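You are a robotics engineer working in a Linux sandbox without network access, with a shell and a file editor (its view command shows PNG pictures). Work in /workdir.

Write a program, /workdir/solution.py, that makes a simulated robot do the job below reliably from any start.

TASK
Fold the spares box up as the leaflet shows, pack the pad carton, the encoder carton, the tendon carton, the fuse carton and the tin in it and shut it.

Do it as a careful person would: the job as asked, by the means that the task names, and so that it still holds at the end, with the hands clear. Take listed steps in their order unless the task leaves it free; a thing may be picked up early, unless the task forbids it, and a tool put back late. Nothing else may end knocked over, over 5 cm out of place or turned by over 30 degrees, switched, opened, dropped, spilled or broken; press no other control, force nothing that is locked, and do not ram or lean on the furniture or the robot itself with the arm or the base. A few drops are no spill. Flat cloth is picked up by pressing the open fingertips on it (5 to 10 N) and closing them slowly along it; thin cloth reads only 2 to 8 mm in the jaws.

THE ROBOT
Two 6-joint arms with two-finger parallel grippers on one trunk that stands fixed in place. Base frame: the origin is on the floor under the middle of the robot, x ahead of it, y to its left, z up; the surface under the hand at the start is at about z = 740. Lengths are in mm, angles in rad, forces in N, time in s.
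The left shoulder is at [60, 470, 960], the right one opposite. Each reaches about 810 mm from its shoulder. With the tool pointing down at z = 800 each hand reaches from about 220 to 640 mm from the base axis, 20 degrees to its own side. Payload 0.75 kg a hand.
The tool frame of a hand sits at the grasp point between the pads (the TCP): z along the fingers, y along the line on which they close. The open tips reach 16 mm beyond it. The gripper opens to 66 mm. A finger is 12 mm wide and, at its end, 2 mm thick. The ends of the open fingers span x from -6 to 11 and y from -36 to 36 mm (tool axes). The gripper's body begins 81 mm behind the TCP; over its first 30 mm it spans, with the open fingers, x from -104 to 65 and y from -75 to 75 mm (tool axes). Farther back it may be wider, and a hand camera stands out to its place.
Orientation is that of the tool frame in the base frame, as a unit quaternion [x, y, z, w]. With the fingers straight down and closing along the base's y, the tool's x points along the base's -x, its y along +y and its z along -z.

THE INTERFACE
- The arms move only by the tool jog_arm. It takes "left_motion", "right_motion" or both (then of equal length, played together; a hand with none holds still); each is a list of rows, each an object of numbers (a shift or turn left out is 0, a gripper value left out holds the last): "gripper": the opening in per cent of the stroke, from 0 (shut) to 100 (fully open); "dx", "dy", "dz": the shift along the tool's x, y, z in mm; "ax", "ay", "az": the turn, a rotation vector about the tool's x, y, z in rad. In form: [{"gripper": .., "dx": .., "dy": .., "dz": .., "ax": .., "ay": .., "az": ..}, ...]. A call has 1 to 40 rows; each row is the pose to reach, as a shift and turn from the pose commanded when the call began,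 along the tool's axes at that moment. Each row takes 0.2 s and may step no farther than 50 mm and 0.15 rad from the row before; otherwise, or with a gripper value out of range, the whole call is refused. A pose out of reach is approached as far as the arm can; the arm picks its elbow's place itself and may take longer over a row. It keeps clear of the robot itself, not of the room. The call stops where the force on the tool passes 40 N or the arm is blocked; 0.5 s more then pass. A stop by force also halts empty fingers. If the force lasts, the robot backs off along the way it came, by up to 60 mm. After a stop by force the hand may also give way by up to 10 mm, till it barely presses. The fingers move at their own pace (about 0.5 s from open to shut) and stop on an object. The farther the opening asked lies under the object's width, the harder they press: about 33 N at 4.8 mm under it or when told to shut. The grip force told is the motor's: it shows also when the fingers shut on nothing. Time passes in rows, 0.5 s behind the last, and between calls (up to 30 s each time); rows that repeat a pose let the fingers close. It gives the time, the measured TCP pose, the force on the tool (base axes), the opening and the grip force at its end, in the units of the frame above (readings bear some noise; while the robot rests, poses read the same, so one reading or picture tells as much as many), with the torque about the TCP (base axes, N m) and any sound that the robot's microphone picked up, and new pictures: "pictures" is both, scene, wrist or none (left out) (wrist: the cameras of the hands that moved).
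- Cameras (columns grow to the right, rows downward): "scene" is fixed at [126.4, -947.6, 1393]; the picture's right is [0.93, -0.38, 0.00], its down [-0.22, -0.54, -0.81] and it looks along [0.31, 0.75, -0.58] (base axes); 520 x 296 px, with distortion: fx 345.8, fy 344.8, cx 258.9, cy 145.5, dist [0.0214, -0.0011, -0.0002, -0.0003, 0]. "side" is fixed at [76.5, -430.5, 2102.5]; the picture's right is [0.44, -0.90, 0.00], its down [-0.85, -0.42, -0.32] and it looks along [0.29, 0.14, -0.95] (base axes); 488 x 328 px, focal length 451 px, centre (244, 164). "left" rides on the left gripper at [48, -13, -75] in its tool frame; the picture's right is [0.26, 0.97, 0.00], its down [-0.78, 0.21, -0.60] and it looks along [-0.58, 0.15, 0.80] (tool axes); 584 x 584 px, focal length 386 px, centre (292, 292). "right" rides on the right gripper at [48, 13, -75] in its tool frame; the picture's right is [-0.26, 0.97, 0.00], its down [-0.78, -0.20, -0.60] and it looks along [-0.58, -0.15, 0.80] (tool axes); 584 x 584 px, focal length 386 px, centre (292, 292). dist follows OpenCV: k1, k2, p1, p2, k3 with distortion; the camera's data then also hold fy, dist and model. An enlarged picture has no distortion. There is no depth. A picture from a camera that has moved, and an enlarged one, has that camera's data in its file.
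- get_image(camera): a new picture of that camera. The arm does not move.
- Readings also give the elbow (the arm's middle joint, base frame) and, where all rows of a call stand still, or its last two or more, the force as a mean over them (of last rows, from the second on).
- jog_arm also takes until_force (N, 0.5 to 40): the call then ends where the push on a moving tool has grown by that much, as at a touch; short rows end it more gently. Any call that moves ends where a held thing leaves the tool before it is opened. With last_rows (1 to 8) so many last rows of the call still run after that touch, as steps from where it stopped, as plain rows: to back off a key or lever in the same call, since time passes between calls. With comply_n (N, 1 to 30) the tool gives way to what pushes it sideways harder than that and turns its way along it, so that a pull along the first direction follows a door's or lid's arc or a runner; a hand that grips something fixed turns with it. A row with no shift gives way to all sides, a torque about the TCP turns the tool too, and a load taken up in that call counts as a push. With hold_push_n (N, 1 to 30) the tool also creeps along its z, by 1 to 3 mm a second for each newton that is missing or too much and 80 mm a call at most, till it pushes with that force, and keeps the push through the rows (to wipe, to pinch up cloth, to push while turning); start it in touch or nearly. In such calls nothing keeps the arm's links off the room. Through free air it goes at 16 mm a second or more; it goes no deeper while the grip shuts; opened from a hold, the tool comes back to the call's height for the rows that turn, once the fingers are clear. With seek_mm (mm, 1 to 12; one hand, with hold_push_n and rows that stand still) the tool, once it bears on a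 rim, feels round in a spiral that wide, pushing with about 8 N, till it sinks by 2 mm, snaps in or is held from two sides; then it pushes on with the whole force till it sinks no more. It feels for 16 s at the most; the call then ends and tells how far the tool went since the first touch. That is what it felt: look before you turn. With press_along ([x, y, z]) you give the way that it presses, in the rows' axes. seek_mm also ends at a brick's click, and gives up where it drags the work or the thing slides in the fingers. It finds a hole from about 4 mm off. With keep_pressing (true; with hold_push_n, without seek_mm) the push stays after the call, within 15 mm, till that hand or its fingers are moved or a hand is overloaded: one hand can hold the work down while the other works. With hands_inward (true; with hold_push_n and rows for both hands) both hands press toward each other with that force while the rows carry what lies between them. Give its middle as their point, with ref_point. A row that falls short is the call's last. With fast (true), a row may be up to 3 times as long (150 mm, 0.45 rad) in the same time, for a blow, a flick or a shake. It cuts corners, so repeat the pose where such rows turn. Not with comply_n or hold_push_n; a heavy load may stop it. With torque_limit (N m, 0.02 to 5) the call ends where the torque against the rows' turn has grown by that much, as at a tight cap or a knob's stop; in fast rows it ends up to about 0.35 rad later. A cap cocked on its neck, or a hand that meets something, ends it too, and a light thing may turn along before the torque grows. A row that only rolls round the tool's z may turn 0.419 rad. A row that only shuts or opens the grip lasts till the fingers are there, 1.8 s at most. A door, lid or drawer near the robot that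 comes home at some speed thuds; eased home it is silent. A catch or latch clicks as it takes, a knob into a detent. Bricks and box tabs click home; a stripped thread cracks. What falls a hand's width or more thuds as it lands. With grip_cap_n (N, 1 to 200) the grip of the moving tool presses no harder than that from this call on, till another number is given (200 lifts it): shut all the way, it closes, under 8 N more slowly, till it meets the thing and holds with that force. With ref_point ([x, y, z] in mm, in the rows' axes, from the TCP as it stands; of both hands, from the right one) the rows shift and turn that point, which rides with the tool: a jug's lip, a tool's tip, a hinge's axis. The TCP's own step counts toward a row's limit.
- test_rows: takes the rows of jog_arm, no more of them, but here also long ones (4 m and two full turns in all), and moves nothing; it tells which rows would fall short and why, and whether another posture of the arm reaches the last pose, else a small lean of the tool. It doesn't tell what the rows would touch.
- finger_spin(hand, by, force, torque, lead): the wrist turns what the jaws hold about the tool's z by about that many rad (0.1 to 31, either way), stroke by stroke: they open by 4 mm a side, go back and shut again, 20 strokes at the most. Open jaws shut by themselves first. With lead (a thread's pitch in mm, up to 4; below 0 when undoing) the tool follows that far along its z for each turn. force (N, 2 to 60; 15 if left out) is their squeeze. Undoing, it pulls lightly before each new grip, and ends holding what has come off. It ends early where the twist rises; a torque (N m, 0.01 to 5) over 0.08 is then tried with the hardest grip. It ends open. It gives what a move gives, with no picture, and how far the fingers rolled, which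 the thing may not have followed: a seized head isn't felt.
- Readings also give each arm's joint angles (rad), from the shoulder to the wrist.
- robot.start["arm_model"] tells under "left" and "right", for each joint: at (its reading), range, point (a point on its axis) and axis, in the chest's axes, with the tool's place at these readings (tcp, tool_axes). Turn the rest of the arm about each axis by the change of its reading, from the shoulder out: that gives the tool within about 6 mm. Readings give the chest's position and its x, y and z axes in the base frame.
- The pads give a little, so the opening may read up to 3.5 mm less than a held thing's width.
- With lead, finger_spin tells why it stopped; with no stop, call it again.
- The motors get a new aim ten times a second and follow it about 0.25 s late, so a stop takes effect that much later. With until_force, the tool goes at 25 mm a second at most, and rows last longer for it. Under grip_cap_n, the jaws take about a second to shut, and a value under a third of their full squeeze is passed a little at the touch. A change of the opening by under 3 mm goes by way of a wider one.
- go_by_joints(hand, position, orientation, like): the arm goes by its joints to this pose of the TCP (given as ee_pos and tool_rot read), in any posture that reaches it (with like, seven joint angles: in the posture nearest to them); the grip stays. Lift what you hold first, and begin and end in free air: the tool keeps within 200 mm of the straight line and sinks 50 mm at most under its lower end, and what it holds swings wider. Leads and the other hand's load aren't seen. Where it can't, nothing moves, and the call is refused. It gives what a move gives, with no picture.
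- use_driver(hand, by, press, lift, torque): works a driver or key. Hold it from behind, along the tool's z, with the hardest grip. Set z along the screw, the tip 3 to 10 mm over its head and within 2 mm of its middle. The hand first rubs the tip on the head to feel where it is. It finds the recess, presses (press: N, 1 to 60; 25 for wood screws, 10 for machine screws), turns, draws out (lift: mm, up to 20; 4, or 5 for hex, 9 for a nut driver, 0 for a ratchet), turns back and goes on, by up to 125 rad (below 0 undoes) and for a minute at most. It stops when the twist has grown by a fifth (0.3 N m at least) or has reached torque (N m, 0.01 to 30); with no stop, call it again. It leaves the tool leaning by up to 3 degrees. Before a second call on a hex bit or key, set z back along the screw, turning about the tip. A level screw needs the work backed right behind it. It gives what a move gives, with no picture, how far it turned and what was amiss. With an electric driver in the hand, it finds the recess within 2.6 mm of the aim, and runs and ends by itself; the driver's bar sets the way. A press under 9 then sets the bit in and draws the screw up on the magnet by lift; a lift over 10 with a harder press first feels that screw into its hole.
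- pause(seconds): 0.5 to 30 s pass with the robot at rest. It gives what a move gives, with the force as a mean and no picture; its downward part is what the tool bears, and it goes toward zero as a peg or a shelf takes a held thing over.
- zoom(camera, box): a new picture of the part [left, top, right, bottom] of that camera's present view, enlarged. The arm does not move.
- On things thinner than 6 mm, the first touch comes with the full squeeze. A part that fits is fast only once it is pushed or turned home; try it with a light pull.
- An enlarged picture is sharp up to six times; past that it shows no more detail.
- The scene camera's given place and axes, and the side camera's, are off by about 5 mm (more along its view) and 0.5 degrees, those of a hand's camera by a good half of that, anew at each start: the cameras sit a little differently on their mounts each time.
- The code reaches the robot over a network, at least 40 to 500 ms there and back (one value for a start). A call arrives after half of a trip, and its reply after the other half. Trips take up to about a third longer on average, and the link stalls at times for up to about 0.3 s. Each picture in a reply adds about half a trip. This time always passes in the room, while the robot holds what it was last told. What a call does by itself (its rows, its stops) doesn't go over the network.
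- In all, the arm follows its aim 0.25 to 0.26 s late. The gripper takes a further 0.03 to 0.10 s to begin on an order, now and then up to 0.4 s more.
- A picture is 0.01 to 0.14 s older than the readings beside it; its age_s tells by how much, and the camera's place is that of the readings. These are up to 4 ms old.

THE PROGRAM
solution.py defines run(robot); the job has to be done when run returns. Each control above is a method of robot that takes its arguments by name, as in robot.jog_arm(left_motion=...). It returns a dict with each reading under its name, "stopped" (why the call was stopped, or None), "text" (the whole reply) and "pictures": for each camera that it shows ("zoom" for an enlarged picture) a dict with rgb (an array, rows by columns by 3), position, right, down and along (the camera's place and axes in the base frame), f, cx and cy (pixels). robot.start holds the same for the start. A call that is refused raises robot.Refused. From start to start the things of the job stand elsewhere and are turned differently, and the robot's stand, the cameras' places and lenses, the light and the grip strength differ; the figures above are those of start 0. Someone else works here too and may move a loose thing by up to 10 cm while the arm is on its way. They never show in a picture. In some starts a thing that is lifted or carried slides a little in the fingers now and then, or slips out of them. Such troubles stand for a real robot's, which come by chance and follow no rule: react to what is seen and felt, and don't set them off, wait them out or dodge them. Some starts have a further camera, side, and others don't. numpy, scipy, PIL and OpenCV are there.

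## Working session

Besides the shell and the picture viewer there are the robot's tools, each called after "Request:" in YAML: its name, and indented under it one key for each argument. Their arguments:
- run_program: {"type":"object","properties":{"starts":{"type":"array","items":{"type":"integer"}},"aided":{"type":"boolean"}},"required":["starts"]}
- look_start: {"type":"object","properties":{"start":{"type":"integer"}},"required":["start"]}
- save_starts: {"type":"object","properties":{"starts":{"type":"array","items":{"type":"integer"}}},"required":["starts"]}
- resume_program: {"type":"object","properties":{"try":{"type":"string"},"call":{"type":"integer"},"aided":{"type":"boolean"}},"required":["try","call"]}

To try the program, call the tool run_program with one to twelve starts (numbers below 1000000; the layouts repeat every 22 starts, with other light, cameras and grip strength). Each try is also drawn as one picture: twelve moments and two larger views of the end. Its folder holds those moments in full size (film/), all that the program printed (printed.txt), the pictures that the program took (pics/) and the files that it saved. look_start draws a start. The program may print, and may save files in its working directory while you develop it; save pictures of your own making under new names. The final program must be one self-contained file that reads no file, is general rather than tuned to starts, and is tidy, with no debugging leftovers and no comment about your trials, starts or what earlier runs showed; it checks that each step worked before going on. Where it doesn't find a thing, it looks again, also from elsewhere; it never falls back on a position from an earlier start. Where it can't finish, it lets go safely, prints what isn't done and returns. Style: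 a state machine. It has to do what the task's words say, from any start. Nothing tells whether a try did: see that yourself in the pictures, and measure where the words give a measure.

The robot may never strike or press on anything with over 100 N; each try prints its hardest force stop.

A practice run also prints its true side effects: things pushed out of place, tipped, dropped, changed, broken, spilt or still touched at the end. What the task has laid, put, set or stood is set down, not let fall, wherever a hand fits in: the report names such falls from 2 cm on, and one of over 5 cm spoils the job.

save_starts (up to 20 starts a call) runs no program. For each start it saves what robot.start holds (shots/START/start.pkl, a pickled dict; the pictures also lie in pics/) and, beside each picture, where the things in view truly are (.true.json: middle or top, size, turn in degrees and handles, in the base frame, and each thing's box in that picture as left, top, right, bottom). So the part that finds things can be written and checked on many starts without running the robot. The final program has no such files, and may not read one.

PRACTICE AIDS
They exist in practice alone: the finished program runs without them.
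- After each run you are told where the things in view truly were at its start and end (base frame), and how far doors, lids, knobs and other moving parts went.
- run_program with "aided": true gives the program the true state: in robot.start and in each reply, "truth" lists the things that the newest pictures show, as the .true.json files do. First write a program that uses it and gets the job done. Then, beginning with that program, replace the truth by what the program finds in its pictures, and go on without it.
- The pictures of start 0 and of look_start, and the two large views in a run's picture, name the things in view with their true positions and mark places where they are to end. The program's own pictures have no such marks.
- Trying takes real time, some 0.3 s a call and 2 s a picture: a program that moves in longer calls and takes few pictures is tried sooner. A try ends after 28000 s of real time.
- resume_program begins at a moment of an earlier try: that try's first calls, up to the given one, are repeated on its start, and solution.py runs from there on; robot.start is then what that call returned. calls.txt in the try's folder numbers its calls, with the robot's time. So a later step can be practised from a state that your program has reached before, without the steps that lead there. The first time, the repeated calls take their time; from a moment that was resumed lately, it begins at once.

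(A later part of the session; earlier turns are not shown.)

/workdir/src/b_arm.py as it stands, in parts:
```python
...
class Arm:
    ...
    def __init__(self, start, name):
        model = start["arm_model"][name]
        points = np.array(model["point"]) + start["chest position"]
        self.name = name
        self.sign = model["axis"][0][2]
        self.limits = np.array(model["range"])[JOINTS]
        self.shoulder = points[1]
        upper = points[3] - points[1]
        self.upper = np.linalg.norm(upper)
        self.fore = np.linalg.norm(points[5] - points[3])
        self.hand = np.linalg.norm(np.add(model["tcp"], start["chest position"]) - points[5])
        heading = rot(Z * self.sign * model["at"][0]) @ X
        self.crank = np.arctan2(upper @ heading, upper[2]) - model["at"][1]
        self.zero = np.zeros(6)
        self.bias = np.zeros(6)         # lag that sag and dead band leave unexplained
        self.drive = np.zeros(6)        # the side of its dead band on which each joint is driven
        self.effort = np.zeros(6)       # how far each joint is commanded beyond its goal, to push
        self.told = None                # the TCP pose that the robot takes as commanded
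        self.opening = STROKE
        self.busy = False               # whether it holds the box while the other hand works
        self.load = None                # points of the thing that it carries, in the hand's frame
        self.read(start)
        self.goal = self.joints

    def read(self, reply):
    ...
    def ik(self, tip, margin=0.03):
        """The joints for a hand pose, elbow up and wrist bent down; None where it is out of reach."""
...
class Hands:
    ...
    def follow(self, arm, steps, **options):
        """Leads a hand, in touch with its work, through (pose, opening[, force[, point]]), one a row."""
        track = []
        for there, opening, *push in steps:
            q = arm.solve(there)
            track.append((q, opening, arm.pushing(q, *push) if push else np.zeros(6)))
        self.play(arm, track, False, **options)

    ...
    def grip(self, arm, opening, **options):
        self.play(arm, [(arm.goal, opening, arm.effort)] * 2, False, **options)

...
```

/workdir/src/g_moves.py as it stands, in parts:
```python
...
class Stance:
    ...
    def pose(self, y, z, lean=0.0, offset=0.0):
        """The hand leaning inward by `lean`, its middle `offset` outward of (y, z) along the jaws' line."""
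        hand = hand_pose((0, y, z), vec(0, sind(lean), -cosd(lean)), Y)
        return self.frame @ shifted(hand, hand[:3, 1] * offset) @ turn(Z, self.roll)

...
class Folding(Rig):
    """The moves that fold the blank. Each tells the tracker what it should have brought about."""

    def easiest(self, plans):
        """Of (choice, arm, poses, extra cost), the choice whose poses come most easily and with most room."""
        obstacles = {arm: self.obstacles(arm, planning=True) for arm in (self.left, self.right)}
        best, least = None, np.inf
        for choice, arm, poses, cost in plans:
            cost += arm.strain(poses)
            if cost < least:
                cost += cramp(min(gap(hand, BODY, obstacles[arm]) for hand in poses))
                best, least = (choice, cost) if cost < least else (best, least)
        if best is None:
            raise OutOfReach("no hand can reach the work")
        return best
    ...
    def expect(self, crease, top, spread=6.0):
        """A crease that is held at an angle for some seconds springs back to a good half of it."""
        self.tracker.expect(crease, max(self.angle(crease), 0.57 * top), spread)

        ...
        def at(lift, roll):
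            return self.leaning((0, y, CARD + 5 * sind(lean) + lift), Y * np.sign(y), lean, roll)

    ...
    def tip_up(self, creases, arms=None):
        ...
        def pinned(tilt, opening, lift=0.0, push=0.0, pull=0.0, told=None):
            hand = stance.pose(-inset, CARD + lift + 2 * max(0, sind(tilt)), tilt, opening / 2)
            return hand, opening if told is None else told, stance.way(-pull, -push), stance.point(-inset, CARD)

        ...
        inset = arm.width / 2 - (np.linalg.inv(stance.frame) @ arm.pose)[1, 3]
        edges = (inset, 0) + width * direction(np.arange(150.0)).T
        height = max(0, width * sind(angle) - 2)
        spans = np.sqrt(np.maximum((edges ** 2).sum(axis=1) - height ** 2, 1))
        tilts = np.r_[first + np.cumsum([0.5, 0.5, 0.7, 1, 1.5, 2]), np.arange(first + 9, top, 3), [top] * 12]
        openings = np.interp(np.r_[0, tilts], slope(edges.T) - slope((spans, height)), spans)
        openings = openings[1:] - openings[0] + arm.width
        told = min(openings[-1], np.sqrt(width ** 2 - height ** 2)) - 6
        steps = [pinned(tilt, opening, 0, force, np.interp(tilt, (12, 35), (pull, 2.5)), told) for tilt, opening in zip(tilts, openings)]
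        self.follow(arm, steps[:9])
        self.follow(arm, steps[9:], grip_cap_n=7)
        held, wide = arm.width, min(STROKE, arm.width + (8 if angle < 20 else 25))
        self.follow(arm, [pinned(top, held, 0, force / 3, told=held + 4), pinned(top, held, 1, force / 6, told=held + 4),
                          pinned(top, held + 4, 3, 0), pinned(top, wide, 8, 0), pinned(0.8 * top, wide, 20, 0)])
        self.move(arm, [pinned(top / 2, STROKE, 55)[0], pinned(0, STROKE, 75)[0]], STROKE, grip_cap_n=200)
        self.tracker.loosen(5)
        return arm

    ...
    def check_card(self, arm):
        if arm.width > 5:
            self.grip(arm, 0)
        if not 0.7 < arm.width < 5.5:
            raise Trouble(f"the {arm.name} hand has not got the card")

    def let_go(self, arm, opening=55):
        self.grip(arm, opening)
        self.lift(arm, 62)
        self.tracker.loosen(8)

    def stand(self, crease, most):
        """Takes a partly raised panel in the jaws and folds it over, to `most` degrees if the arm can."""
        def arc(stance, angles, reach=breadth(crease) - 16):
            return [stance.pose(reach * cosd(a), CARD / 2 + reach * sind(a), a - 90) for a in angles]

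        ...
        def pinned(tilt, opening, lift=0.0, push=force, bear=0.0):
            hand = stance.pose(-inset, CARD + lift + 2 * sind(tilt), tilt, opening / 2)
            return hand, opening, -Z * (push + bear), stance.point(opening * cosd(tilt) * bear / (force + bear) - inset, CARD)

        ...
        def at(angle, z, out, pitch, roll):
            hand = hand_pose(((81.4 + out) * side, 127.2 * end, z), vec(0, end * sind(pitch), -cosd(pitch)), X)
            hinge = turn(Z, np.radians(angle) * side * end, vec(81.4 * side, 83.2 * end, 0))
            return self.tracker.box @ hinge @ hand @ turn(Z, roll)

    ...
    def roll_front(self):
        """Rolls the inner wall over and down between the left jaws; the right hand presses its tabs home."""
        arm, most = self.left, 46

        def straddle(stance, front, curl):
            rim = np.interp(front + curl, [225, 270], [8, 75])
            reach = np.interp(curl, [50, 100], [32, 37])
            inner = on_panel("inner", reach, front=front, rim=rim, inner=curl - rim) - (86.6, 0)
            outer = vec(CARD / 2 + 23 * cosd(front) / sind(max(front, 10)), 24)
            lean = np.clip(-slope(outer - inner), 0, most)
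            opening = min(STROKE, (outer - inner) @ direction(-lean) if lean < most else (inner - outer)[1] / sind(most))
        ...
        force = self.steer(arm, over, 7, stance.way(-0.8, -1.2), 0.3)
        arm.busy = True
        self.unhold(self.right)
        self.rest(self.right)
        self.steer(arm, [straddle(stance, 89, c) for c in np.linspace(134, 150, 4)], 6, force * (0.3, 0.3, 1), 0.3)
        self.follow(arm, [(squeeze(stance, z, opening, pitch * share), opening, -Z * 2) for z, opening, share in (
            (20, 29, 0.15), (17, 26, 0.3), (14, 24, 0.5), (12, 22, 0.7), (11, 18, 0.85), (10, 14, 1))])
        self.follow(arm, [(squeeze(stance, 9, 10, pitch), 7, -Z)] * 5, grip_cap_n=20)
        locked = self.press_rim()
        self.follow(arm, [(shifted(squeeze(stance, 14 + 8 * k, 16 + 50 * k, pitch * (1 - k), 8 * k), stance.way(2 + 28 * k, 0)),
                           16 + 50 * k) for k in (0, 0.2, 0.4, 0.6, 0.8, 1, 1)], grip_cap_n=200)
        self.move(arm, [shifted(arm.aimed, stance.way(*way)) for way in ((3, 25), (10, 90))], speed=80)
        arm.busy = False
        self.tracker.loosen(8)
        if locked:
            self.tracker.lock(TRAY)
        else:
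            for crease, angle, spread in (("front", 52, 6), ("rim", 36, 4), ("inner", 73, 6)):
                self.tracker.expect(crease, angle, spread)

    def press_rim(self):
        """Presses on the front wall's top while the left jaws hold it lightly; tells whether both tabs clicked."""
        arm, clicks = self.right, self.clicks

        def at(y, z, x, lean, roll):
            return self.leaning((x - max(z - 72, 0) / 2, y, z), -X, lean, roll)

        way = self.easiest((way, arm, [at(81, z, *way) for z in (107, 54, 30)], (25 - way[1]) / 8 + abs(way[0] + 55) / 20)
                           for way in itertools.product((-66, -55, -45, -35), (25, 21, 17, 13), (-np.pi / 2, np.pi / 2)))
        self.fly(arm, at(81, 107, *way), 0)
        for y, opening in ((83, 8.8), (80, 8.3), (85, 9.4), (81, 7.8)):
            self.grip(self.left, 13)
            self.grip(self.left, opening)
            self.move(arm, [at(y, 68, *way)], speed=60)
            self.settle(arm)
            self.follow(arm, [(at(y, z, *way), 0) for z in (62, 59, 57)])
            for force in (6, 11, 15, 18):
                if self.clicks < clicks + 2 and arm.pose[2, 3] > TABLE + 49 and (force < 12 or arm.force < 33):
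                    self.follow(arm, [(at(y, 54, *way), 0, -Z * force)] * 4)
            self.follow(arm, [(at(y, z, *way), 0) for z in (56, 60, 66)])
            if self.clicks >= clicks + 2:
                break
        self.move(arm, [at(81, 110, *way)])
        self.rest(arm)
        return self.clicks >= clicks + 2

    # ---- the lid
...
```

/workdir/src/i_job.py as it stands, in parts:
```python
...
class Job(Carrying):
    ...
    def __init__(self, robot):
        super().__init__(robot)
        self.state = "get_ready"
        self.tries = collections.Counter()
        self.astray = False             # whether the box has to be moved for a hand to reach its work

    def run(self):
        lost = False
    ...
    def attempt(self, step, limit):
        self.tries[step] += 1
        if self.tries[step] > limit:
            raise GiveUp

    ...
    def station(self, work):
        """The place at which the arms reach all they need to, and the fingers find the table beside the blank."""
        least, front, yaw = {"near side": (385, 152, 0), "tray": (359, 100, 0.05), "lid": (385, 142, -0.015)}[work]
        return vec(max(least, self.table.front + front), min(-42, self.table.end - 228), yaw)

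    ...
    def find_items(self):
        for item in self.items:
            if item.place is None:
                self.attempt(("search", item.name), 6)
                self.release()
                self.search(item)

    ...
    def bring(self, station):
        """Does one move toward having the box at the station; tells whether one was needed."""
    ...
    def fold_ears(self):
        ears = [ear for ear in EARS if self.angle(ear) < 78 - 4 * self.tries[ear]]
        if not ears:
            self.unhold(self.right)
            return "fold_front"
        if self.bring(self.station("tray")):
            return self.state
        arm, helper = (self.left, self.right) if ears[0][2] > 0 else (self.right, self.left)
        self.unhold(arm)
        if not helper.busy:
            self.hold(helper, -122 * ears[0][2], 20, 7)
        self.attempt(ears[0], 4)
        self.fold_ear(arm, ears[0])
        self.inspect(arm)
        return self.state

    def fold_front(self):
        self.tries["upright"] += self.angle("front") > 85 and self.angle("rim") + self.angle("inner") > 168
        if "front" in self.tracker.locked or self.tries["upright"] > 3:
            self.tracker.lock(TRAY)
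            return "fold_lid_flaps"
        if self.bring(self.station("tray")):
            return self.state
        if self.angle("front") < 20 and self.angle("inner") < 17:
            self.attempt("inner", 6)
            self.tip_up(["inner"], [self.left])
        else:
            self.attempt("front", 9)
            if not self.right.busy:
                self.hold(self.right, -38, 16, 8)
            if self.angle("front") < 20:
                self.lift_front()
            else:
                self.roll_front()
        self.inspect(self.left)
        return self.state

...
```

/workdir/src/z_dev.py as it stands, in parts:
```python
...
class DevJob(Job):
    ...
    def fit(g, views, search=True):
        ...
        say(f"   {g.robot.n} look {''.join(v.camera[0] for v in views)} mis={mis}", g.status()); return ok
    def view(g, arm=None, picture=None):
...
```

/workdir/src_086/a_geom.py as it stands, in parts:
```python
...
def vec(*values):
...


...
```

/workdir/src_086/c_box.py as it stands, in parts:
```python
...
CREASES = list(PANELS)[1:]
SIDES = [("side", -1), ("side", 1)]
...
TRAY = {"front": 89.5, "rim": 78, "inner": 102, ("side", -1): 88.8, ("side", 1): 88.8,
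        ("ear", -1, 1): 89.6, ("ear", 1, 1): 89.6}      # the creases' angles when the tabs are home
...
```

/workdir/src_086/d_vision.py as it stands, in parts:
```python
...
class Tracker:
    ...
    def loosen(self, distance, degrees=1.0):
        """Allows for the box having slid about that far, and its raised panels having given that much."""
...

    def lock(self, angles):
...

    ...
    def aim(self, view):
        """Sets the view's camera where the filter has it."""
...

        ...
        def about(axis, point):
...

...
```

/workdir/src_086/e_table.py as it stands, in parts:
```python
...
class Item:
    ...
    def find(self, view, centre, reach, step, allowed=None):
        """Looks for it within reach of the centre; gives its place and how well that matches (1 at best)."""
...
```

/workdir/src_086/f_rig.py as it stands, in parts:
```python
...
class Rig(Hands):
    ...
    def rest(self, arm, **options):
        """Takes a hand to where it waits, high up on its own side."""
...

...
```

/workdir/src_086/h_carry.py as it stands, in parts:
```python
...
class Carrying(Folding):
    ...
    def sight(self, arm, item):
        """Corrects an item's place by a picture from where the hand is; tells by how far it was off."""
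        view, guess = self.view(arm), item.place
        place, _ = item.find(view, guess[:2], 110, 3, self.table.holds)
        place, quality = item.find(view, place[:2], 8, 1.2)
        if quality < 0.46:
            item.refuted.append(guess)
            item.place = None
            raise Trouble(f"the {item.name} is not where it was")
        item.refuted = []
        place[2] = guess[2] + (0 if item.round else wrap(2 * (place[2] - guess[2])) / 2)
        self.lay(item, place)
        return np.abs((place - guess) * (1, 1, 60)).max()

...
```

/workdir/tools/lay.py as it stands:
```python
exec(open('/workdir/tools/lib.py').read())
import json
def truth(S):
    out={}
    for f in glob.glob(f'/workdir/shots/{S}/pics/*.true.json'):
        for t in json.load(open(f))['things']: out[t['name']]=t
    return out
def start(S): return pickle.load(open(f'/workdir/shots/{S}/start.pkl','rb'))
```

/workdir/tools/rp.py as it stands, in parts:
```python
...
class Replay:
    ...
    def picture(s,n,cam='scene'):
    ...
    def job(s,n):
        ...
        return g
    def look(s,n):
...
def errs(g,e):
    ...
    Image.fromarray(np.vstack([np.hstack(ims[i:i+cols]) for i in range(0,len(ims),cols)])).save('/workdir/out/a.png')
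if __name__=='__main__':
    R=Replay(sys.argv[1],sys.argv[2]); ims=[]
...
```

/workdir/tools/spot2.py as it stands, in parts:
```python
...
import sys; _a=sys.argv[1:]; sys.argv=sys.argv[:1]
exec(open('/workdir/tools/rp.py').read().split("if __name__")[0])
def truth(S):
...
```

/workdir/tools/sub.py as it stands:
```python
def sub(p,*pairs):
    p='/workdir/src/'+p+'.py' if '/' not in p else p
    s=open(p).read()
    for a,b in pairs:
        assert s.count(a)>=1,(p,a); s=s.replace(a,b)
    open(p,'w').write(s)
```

```bash
cd /workdir; export OMP_NUM_THREADS=1 OPENBLAS_NUM_THREADS=1; cp -r src src_095; cat > /tmp/e.py <<'E'
exec(open('/workdir/tools/sub.py').read())
sub('g_moves',
('''        if arm.width > 5:
            self.grip(arm, 0)
        if not 0.7 < arm.width < 5.5:
''','''        if arm.width > 4.5:             # the jaws stop early on card that lies aslant in them
            self.grip(arm, arm.width + 1)
            self.grip(arm, 0)
        if not 0.7 < arm.width < 10:
'''),
('''        """Rolls the inner wall over and down between the left jaws; the right hand presses its tabs home."""
''','''        """Rolls the inner wall over and down between the left jaws; tells whether its tabs clicked home."""
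'''),
('''        locked = self.press_rim()
''','''        clicked = self.press_rim()
'''),
('''        if locked:
            self.tracker.lock(TRAY)
        else:
            for crease, angle, spread in (("front", 52, 6), ("rim", 36, 4), ("inner", 73, 6)):
                self.tracker.expect(crease, angle, spread)
''','''        angles = ((82, 14), (74, 5), (98, 8)) if clicked else ((52, 6), (36, 4), (73, 6))
        for crease, guess in zip(("front", "rim", "inner"), angles):
            self.tracker.expect(crease, *guess)
        return clicked
'''),
('''                    self.follow(arm, [(at(y, 54, *way), 0, -Z * force)] * 4)
''','''                    self.follow(arm, [(at(y, 54, *way), 0, -Z * force)] * 4)
            if self.clicks >= clicks + 2:
                self.grip(self.left, 15)            # squeezed, the wall would draw its tabs out again
'''),
)
sub('h_carry',
('''        if quality < 0.46:
            item.refuted.append(guess)
''','''        if quality < 0.46:
            if quality > 0.2 and np.linalg.norm((place - guess)[:2]) < 25:         # it is there, but partly out of view
                return 0
            item.refuted.append(guess)
'''))
sub('i_job',
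('''        self.tries["upright"] += self.angle("front") > 85 and self.angle("rim") + self.angle("inner") > 168
        if "front" in self.tracker.locked or self.tries["upright"] > 3:
''','''        self.tries["upright"] += self.angle("front") > 85 and self.angle("rim") + self.angle("inner") > 168
        if self.clicked and self.angle("front") > 80 or self.tries["upright"] > 3:
'''),
('''                self.roll_front()
''','''                self.clicked = self.roll_front()
'''),
('''            self.attempt("front", 9)
''','''            self.attempt("front", 9)
            self.clicked = False
'''),
('''        self.astray = False             # whether the box has to be moved for a hand to reach its work
''','''        self.astray = False             # whether the box has to be moved for a hand to reach its work
        self.clicked = False            # whether the front wall's tabs were heard to go home
'''),
('self.attempt(("search", item.name), 6)','self.attempt(("search", item.name), 8)'))
E
python3 /tmp/e.py; grep -n "TRAY" src/c_box.py -A2
cat > /tmp/a.py <<'E'
exec(open('/workdir/tools/rp.py').read().split("if __name__")[0])
R=Replay('095',125)
for n in (628,774,846):
    g=R.job(n); p=R.picture(n); v=g.view(g.left,p); it=g.items[1]
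    q=g.left.ik(pose(p['position'],np.column_stack([p[k] for k in ('right','down','along')]))@np.linalg.inv(g.cameras['left'].mount) ,0) 
    v.motors=q; v.mount=g.cameras['left'].mount; g.tracker.aim(v)
    pl,_=it.find(v,vec(284,219),110,3,g.table.holds); pl,qq=it.find(v,pl[:2],8,1.2); print(n,pl,'%.2f'%qq)
# looks right after the roll, with the unlocked prior
import re
for s in (87,91,92,116,117,118,119,123,125,126,127,129):
    R=Replay('095',s)
    es=[e for e in R.log if abs(np.degrees(e['before'][0][3+CREASES.index('front')])-TRAY['front'])<0.01]
    e=es[0]; g,vs,e=R.look(e['n']); g.tracker.locked=set()
    for c,a in zip(("front","rim","inner"),((82,14),(74,5),(98,8))): g.tracker.expect(c,*a)
    for c in SIDES: g.tracker.expect(c,86,3)
    m=g.fit(vs); print(s,e['n'],m,'front %.0f~%.1f'%(g.angle('front'),np.degrees(g.tracker.spread[3+CREASES.index('front')])),errs(g,e))
E
python3 /tmp/a.py
```

```text
40:TRAY = {"front": 89.5, "rim": 78, "inner": 102, ("side", -1): 88.8, ("side", 1): 88.8,
41-        ("ear", -1, 1): 89.6, ("ear", 1, 1): 89.6}      # the creases' angles when the tabs are home
42-
628 [284.  219.    1.4] 0.38
774 [284.  220.2   1.4] 0.40
846 [284.  219.    1.4] 0.42
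87 301 0 front 88~0.6 err [-3.5 -0.4  0.1] s+=85~2.9(89) s-=86~3.0(89) rim=70~4.7(81) front=88~0.6(90) e--=88~1.6(85)
91 357 0 front 89~0.6 err [-6.9  0.7  0.3] s+=86~2.9(89) s-=86~3.0(89) inner=98~8.0(101) rim=73~4.9(78)
92 597 0 front 89~0.4 err [-1.8  4.4  0.6] s+=86~2.9(89) s-=86~3.0(89) rim=74~5.0(80) e+-=87~1.0(85) e--=89~1.0(85)
116 360 183 front 82~14.0 err [-1.8  4.3  0.1] s+=86~2.9(89) s-=86~3.0(89) inner=98~8.0(96) rim=74~5.0(83) front=82~14.0(90)
117 328 0 front 90~0.4 err [ 0.  -0.7  0.2] s+=86~2.8(89) s-=86~3.0(89) inner=98~8.0(100) rim=74~5.0(78)
118 413 0 front 89~0.4 err [-3.  -2.9 -0.1] s+=85~2.6(89) s-=86~3.0(89) rim=74~5.0(80)
119 331 0 front 89~0.4 err [-1.   2.9  1. ] s+=86~2.7(89) s-=86~3.0(89) rim=74~5.0(81) e+-=87~1.0(86)
123 416 233 front 82~14.0 err [-1.6  7.8  0.9] s+=86~2.9(89) s-=86~3.0(89) inner=98~8.0(100) rim=74~5.0(79) front=82~14.0(90)
125 477 0 front 89~0.4 err [-1.3 -0.6  0.1] s+=86~2.6(89) s-=86~3.0(89) rim=74~5.0(82)
126 300 0 front 88~0.5 err [-2.  -3.4 -0. ] s+=86~2.9(89) s-=86~3.0(89) inner=98~8.0(94) rim=72~4.8(85)
127 357 0 front 90~0.4 err [-0.1 -2.  -0.2] s+=86~2.8(89) s-=86~3.0(89) inner=98~8.0(101) rim=74~5.0(78)
129 344 29 front 62~3.7 err [ 0.2  8.6 -0.3] s+=85~1.7(83) s-=86~3.0(83) inner=98~7.9(69) rim=74~4.7(43) front=62~3.7(52) e++=90~0.1(84) e-+=90~0.1(85)
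```

```bash
cd /workdir; export OMP_NUM_THREADS=1 OPENBLAS_NUM_THREADS=1; cat > /tmp/e.py <<'E'
exec(open('/workdir/tools/sub.py').read())
sub('g_moves',
('''        """Rolls the inner wall over and down between the left jaws; tells whether its tabs clicked home."""
''','''        """Rolls the inner wall over and down between the left jaws; the right hand presses its tabs home."""
'''),
('''        clicked = self.press_rim()
''','''        self.press_rim()
'''),
('''        self.tracker.loosen(8)
        angles = ((82, 14), (74, 5), (98, 8)) if clicked else ((52, 6), (36, 4), (73, 6))
        for crease, guess in zip(("front", "rim", "inner"), angles):
            self.tracker.expect(crease, *guess)
        return clicked
''','''        self.expect_front()

    def expect_front(self):
        """A rolled front wall stays up if its tabs hold, and springs half open if they don't."""
        self.tracker.loosen(8, 2)
        guesses = ((82, 14), (TRAY["rim"], 2), (TRAY["inner"], 2)) if self.clicked else ((52, 6), (36, 4), (73, 6))
        for crease, guess in zip(("front", "rim", "inner"), guesses):
            self.tracker.expect(crease, *guess)
'''),
('''holds it lightly; tells whether both tabs clicked."""''','''holds it lightly, until both tabs click."""'''),
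('''            if self.clicks >= clicks + 2:
                self.grip(self.left, 15)            # squeezed, the wall would draw its tabs out again
            self.follow(arm, [(at(y, z, *way), 0) for z in (56, 60, 66)])
            if self.clicks >= clicks + 2:
                break
''','''            self.clicked = self.clicks >= clicks + 2
            if self.clicked:
                self.grip(self.left, 15)            # squeezed, the wall would draw its tabs out again
            self.follow(arm, [(at(y, z, *way), 0) for z in (56, 60, 66)])
            if self.clicked:
                break
'''),
('''        self.rest(arm)
        return self.clicks >= clicks + 2
''','''        self.rest(arm)
'''),
('''what it should have brought about."""
''','''what it should have brought about."""

    def __init__(self, robot):
        super().__init__(robot)
        self.clicked = False            # whether the front wall's tabs were heard to go home
'''),
('''        steps = [pinned(tilt, opening, 0, force, np.interp(tilt, (12, 35), (pull, 2.5)), told) for tilt, opening in zip(tilts, openings)]
''','''        steps = [pinned(tilt, opening, 0, force, np.interp(tilt, (12, 35), (pull, 2.5)), told)
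                 for tilt, opening in zip(tilts, openings)]
'''),
)
sub('i_job',
('''                self.clicked = self.roll_front()
''','''                self.roll_front()
'''),
('''            self.clicked = False
''',''),
('''        self.clicked = False            # whether the front wall's tabs were heard to go home
''',''),
('''        if self.bring(self.station("tray")):
            return self.state
        if self.angle("front") < 20 and self.angle("inner") < 17:
''','''        if self.clicked:                # but the wall has come open again
            self.clicked = False
            self.expect_front()
        elif self.bring(self.station("tray")):
            return self.state
        elif self.angle("front") < 20 and self.angle("inner") < 17:
'''))
E
python3 /tmp/e.py; sed -n '/def fold_front/,/def fold_lid_flaps/p' src/i_job.py; cat tools/dry.py | head -70; cat build.py; cat src/a_geom.py | head -50
```

```text
    def fold_front(self):
        self.tries["upright"] += self.angle("front") > 85 and self.angle("rim") + self.angle("inner") > 168
        if self.clicked and self.angle("front") > 80 or self.tries["upright"] > 3:
            self.tracker.lock(TRAY)
            return "fold_lid_flaps"
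        if self.bring(self.station("tray")):
            return self.state
        if self.angle("front") < 20 and self.angle("inner") < 17:
            self.attempt("inner", 6)
            self.tip_up(["inner"], [self.left])
        else:
            self.attempt("front", 9)
            self.clicked = False
            if not self.right.busy:
                self.hold(self.right, -38, 16, 8)
            if self.angle("front") < 20:
                self.lift_front()
            else:
                self.clicked = self.roll_front()
        self.inspect(self.left)
        return self.state

    def fold_lid_flaps(self):
# kinematic dry run: dry.py [-v] layouts...
exec(open('/workdir/tools/lay.py').read())
import traceback,os
V='-v' in sys.argv; JIG=int(os.environ.get('JIG',0))
class Fake:
    class Refused(Exception): pass
    def __init__(s,S): s.start=start(S)
class Dry(Job):
    rows=0; worst=0
    def note(g,*a):
        if V: print('  ',*a)
    def call(g,*a,**k): return {}
    def anchor(g,arm): arm.told=arm.tcp
    def play(g,arm,track,free=True,**o):
        arm.force=20; arm.told=arm.tcp; g.rows+=len(track)+2.5; arm.goal,arm.opening,_=track[-1]; arm.motors=arm.goal.copy(); arm.width=max(arm.opening,2)
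    def check_card(g,arm): pass
    def check_load(g,grasp): grasp.arm.width=grasp.width
    def look(g,arm):
        g.rows+=12; k=g.tracker; k.reset(k.BOX,k.x[k.BOX],WANTED[k.BOX]/2)
    def sight(g,arm,item): g.rows+=12; return 0
    def survey(g): pass
    def press_rim(g): super().press_rim(); return True
    def check_contents(g): return True
    def easiest(g,plans):
        plans=list(plans); c=super().easiest(plans); p=[p for p in plans if p[0] is c][0]; st=p[1].strain(p[2]); room=min(gap(h,BODY,g.obstacles(p[1],planning=True)) for h in p[2])
        s=c[0] if isinstance(c,tuple) else c
        t=f"{g.op} {p[1].name[0]} {(s.crease,s.station,round(s.roll)) if isinstance(s,Stance) else ''} {c[1] if isinstance(c,tuple) else ''} strain {st:.1f} room {room:.0f}"
        g.note(t)
        if st>4.5 or room<(3 if g.op=='roll_front' else 7) or (g.op=='tip_up' and c[1]<38): g.odd.append(t)
        return c
    def transfer(g,gr,pl,into):
        item=gr.item; c=gr.arm.strain([gr.at(item.place,0)])+gr.arm.strain([gr.at(pl,0)]); t=f"{item.name[:3]} {gr.arm.name[0]} lean {gr.cost*15:.0f} {np.round(item.place[:2])}->{np.round(pl[:2])} cost {c:.0f}"; g.note(t); g.moves+=1
        if c>12: g.odd.append(t)
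        super().transfer(gr,pl,into)
    def pack(g):
        if JIG and not g.tries['jig']:
            g.tries['jig']=1; r=np.random.default_rng(JIG+S)
            for it in g.items:
                for _ in range(30):
                    a=r.uniform(0,7); p=it.place+vec(90*np.cos(a),90*np.sin(a),r.normal()*.5)*(r.random()<.5)
                    taken=g.table.paint(g.tracker.solids()+[o.points() for o in g.items if o is not it])
                    if g.table.room(taken)[g.table.cells(it.points(p))].min()>8 and p[0]<690: it.place=p; break
        return super().pack()
    def get_ready(g):
        st=g.robot.start; T=g.T; t=T['spares box']; k=g.tracker; k.reset(k.PLACE,(*t['centre'][:2],wrap(np.radians(t['yaw']+180))),(1,1,.005)); k.reset(k.RIG,0,np.r_[[1e-4]*12,[.1,.1,.1,1e-4,1e-4,1e-4]*2,[6,6,6,.008,.008,.008]])
        v=g.view(picture=st['pictures']['scene']); k.fit([v],False); g.table.note(v,k.box)
        for a in (g.left,g.right):
            try: g.table.note(g.view(a,st['pictures'][a.name]),k.box)
            except Trouble: pass
        k.fix_rig()
        for it in g.items: g.lay(it,vec(*T[it.name]['centre'][:2],np.radians(T[it.name]['yaw'])))
        for a in (g.right,g.left): g.rest(a,margin=60)
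        return 'fold_sides'
def _op(name):
    def f(g,*a,**k): g.op=name; return getattr(Job,name)(g,*a,**k)
    return f
for n in 'hold tip_up stand overfold slide fold_ear lift_front roll_front raise_back lift_lid tuck_flap press_lid'.split(): setattr(Dry,n,_op(n))
for S in [int(a) for a in sys.argv[1:] if a!='-v'] or range(22):
    g=Dry(Fake(S)); g.T=truth(S); g.odd=[]; g.moves=0; g.op=''; t0=time.time(); print('==',S,end=' ')
    try: g.run()
    except Exception: print(traceback.format_exc()[-700:])
    print(f'   t={g.rows/5:.0f} cpu={time.time()-t0:.0f} moves={g.moves}',' ; '.join(g.odd))
#!/usr/bin/env python3
"""build.py [experiment.py [snapshot.pkl]] -> solution.py"""
import sys,glob,base64,zlib
s=''.join(open(f).read().rstrip('\n')+'\n\n\n' for f in sorted(glob.glob('/workdir/src/[a-y]_*.py')))
if len(sys.argv)>1:
    s+=open('/workdir/src/z_dev.py').read()+open(sys.argv[1]).read()
    s+='\nSNAP = '+(repr(base64.b64encode(zlib.compress(open(sys.argv[2],'rb').read()))) if len(sys.argv)>2 else 'None')+'\n'
open('/workdir/solution.py','w').write(s.rstrip('\n')+'\n'); compile(s,'s','exec'); print(len(s.splitlines()),'lines')
"""Folds the spares box as its leaflet shows, packs the four cartons and the tin, and shuts it.

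Lengths are in mm. A pose is a 4 x 4 matrix; a hand's pose is that of the point midway between
its fingertips. The box frame lies on the table under the middle of the box's floor, with y
toward the front wall and z up.
"""
import collections
import contextlib
import copy
import itertools
import re

import cv2
import numpy as np
from scipy.ndimage import distance_transform_edt, map_coordinates
from scipy.spatial.transform import Rotation

X, Y, Z = np.eye(3)
TABLE = 740.0


# ---------------------------------------------------------------- geometry

def vec(*values):
    return np.array(values, float)


def unit(v):
    return v / np.linalg.norm(v, axis=-1, keepdims=True)


def sind(degrees):
    return np.sin(np.radians(degrees))


def cosd(degrees):
    return np.cos(np.radians(degrees))


def wrap(angle):
    return (angle + np.pi) % (2 * np.pi) - np.pi


def rot(rotvec):
    return cv2.Rodrigues(np.asarray(rotvec, float))[0]


def rotvec(matrix):
    return Rotation.from_matrix(matrix).as_rotvec()
Traceback (most recent call last):
  File "/tmp/e.py", line 2, in <module>
    sub('g_moves',
    ~~~^^^^^^^^^^^
  File "<string>", line 5, in sub
AssertionError: ('/workdir/src/g_moves.py', 'holds it lightly; tells whether both tabs clicked."""')
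```

```bash
cd /workdir; export OMP_NUM_THREADS=1 OPENBLAS_NUM_THREADS=1; sed -i 's/holds it lightly/hold it lightly/g' /tmp/e.py; python3 /tmp/e.py; sed -n '/def fold_front/,/def fold_lid_flaps/p' src/i_job.py; sed -i 's/def press_rim(g): super().press_rim(); return True/def press_rim(g): super().press_rim(); g.clicked=True/' tools/dry.py; python3 tools/dry.py 20 3; awk 'length>120 {print FILENAME": "FNR": "length}' src/[a-y]*.py; python3 -m pyflakes --version
```

```text
    def fold_front(self):
        self.tries["upright"] += self.angle("front") > 85 and self.angle("rim") + self.angle("inner") > 168
        if self.clicked and self.angle("front") > 80 or self.tries["upright"] > 3:
            self.tracker.lock(TRAY)
            return "fold_lid_flaps"
        if self.clicked:                # but the wall has come open again
            self.clicked = False
            self.expect_front()
        elif self.bring(self.station("tray")):
            return self.state
        elif self.angle("front") < 20 and self.angle("inner") < 17:
            self.attempt("inner", 6)
            self.tip_up(["inner"], [self.left])
        else:
            self.attempt("front", 9)
            if not self.right.busy:
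                self.hold(self.right, -38, 16, 8)
            if self.angle("front") < 20:
                self.lift_front()
            else:
                self.roll_front()
        self.inspect(self.left)
        return self.state

    def fold_lid_flaps(self):
== 20 The box is folded, packed and shut.
   t=992 cpu=17 moves=10 
== 3 The box is folded, packed and shut.
   t=958 cpu=14 moves=8 
src/d_vision.py: 139: 130
src/d_vision.py: 352: 122
src/e_table.py: 111: 124
src/g_moves.py: 113: 126
src/g_moves.py: 142: 124
src/g_moves.py: 160: 121
src/g_moves.py: 181: 126
src/g_moves.py: 206: 130
src/g_moves.py: 234: 126
src/g_moves.py: 239: 128
src/g_moves.py: 245: 124
src/g_moves.py: 261: 131
src/g_moves.py: 288: 122
src/g_moves.py: 308: 125
src/g_moves.py: 317: 127
src/g_moves.py: 331: 128
src/g_moves.py: 353: 121
src/g_moves.py: 368: 123
src/g_moves.py: 369: 122
src/g_moves.py: 388: 128
src/g_moves.py: 408: 122
src/g_moves.py: 409: 121
src/g_moves.py: 458: 125
src/g_moves.py: 508: 122
src/g_moves.py: 534: 128
src/g_moves.py: 535: 126
src/g_moves.py: 548: 127
src/h_carry.py: 14: 133
src/h_carry.py: 33: 140
src/h_carry.py: 79: 140
src/i_job.py: 8: 122
src/i_job.py: 110: 125
python3.13: No module named pyflakes
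```

```bash
cd /workdir; awk 'length>120 {print FILENAME":"FNR": "$0}' src/[a-y]*.py | cut -c5-; cat tools/sub.py
```

```text
d_vision.py:139:                 weights = (mask / mask.sum() - (wider - mask) / (wider - mask).sum()) / 2 if rim else mask * float(self.step) ** 2
d_vision.py:352:         wrong = around * (view.plan(view.card, grid) > 0.75) | cv2.erode(mask, slack) * (view.plan(view.bare, grid) > 0.5)
e_table.py:111:         return distance_transform_edt((self.known > taken) & self.holds(self.GRID) & (self.GRID[..., 1] > -480)) * self.STEP
g_moves.py:113:             self.follow(arm, [(shifted(here, Z * lift), arm.opening, -Z * force) for lift, force in ((0, 3), (1, 0), (4, 0))])
g_moves.py:142:         self.follow(arm, [pinned(first, span, lift, push) for lift, push in ((6, 0), (3, 0), (1.5, 0), (0.5, 3), (0.5, 6))])
g_moves.py:160:         self.follow(arm, [pinned(top, held, 0, force / 3, told=held + 4), pinned(top, held, 1, force / 6, told=held + 4),
g_moves.py:181:         for angle in np.r_[start, start, np.arange(start + 2, 50, 4), [a for a in (55, 62, 70, 80) if a > start], 90, 90, 90]:
g_moves.py:206:         stance, top = self.easiest(((s, top), s.arm, [s.pose(25, 80), s.pose(25, 4)] + arc(s, (90, top)), cost + (most - top) / 4)
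g_moves.py:234:             return hand, opening, -Z * (push + bear), stance.point(opening * cosd(tilt) * bear / (force + bear) - inset, CARD)
g_moves.py:239:         stance = self.stance(crease, lambda s: [s.pose(-inset, 82, first, 33)] + [s.pose(-inset, 3, t, 20) for t in tilts[::3]])
g_moves.py:245:         landing = [pinned(first, STROKE, lift, force * share) for lift, share in ((6, 0), (3, 0), (1, 0), (0, 0.5), (0, 1))]
g_moves.py:261:             ((s, share), s.arm, [s.pose(20, 80)] + [drawn(s.pose(0, 22), k * share) for k in (0, 0.5, 1)], cost + 12 * (1 - share))
g_moves.py:288:         way = self.easiest((way, arm, [at(start, 85, 0, *way)] + [at(a, 32, 0, *way) for a in np.linspace(start, top, 5)],
g_moves.py:308:                                                  s.holding(34, front=45, inner=40), s.holding(34, front=86, inner=5)], [arm])
g_moves.py:317:             tip = (out, lift + CARD / 2) + width * direction(angle) - deep * direction(90 - lean) + CARD / 2 * direction(-lean)
g_moves.py:331:         self.follow(arm, [(under(a, opening_for(a)), 0) for a in np.r_[np.linspace(start, 90 - lean, 10)[1:], [90 - lean] * 3]],
g_moves.py:353:             opening = min(STROKE, (outer - inner) @ direction(-lean) if lean < most else (inner - outer)[1] / sind(most))
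g_moves.py:368:         stance, pitch = self.easiest(((s, pitch), arm, [outside(s, 28), straddle(s, 86, 130)[0], squeeze(s, 9, 10, pitch)],
g_moves.py:369:                                       (20 - s.station) / 4 + (20 - pitch) / 2) for s in stances for pitch in (20, 16, 12))
g_moves.py:388:         self.follow(arm, [(shifted(squeeze(stance, 14 + 8 * k, 16 + 50 * k, pitch * (1 - k), 8 * k), stance.way(2 + 28 * k, 0)),
g_moves.py:408:         way = self.easiest((way, arm, [at(81, z, *way) for z in (107, 54, 30)], (25 - way[1]) / 8 + abs(way[0] + 55) / 20)
g_moves.py:409:                            for way in itertools.product((-66, -55, -45, -35), (25, 21, 17, 13), (-np.pi / 2, np.pi / 2)))
g_moves.py:458:         self.move(right, [flap.holding(22, back=b, flap=f) for b, f in ((55, 52), (40, 58), (26, 60))], speed=70, free=False)
g_moves.py:508:         self.move(right, [self.on_lid(stance, angle) for angle in np.linspace(min(lid, 50), 57, 8)], speed=30, free=False)
g_moves.py:534:         hinge = min((each for each, _ in self.stances("back", [right])), key=lambda s: apart(self.on_lid(s, 57), right.pose)[1])
g_moves.py:535:         stance = self.stance("front", lambda s: [touching(s, 54, 60, 35), touching(s, 62, top), touching(s, 80, top)], [left])
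g_moves.py:548:         self.follow(left, [pushing(lid + 6, a, np.interp(a, [flap, 110], [0.5, 3.5])) for a in np.linspace(flap + 6, top, 14)])
h_carry.py:14:         self.hand = on_table((0, 0, self.spin), 11.5 - TABLE) @ hand_pose((0, 0, 0), -Z, Y) @ turn(Y, np.radians(lean)) @ pose(6 * Z)
h_carry.py:33:         item.base = CARD * self.table.footprint([self.tracker.box])[self.table.cells(place)] * (np.abs(self.in_box(item)[:, 1]).max() < 200)
h_carry.py:79:             for centre in self.random.permutation([(350, 250), (560, 200), (450, -60)] if arm is self.left else [(500, -120), (450, -380)]):
i_job.py:8:     """The state machine. Each state checks whether its step is done and, if not, works on it; it gives the next state."""
i_job.py:110:                 plan = self.park_plan(item, cv2.dilate(zone, kernel(margin)), lambda it: (self.packing(it, box) + [None])[0])
def sub(p,*pairs):
    p='/workdir/src/'+p+'.py' if '/' not in p else p
    s=open(p).read()
    for a,b in pairs:
        assert s.count(a)>=1,(p,a); s=s.replace(a,b)
    open(p,'w').write(s)
```

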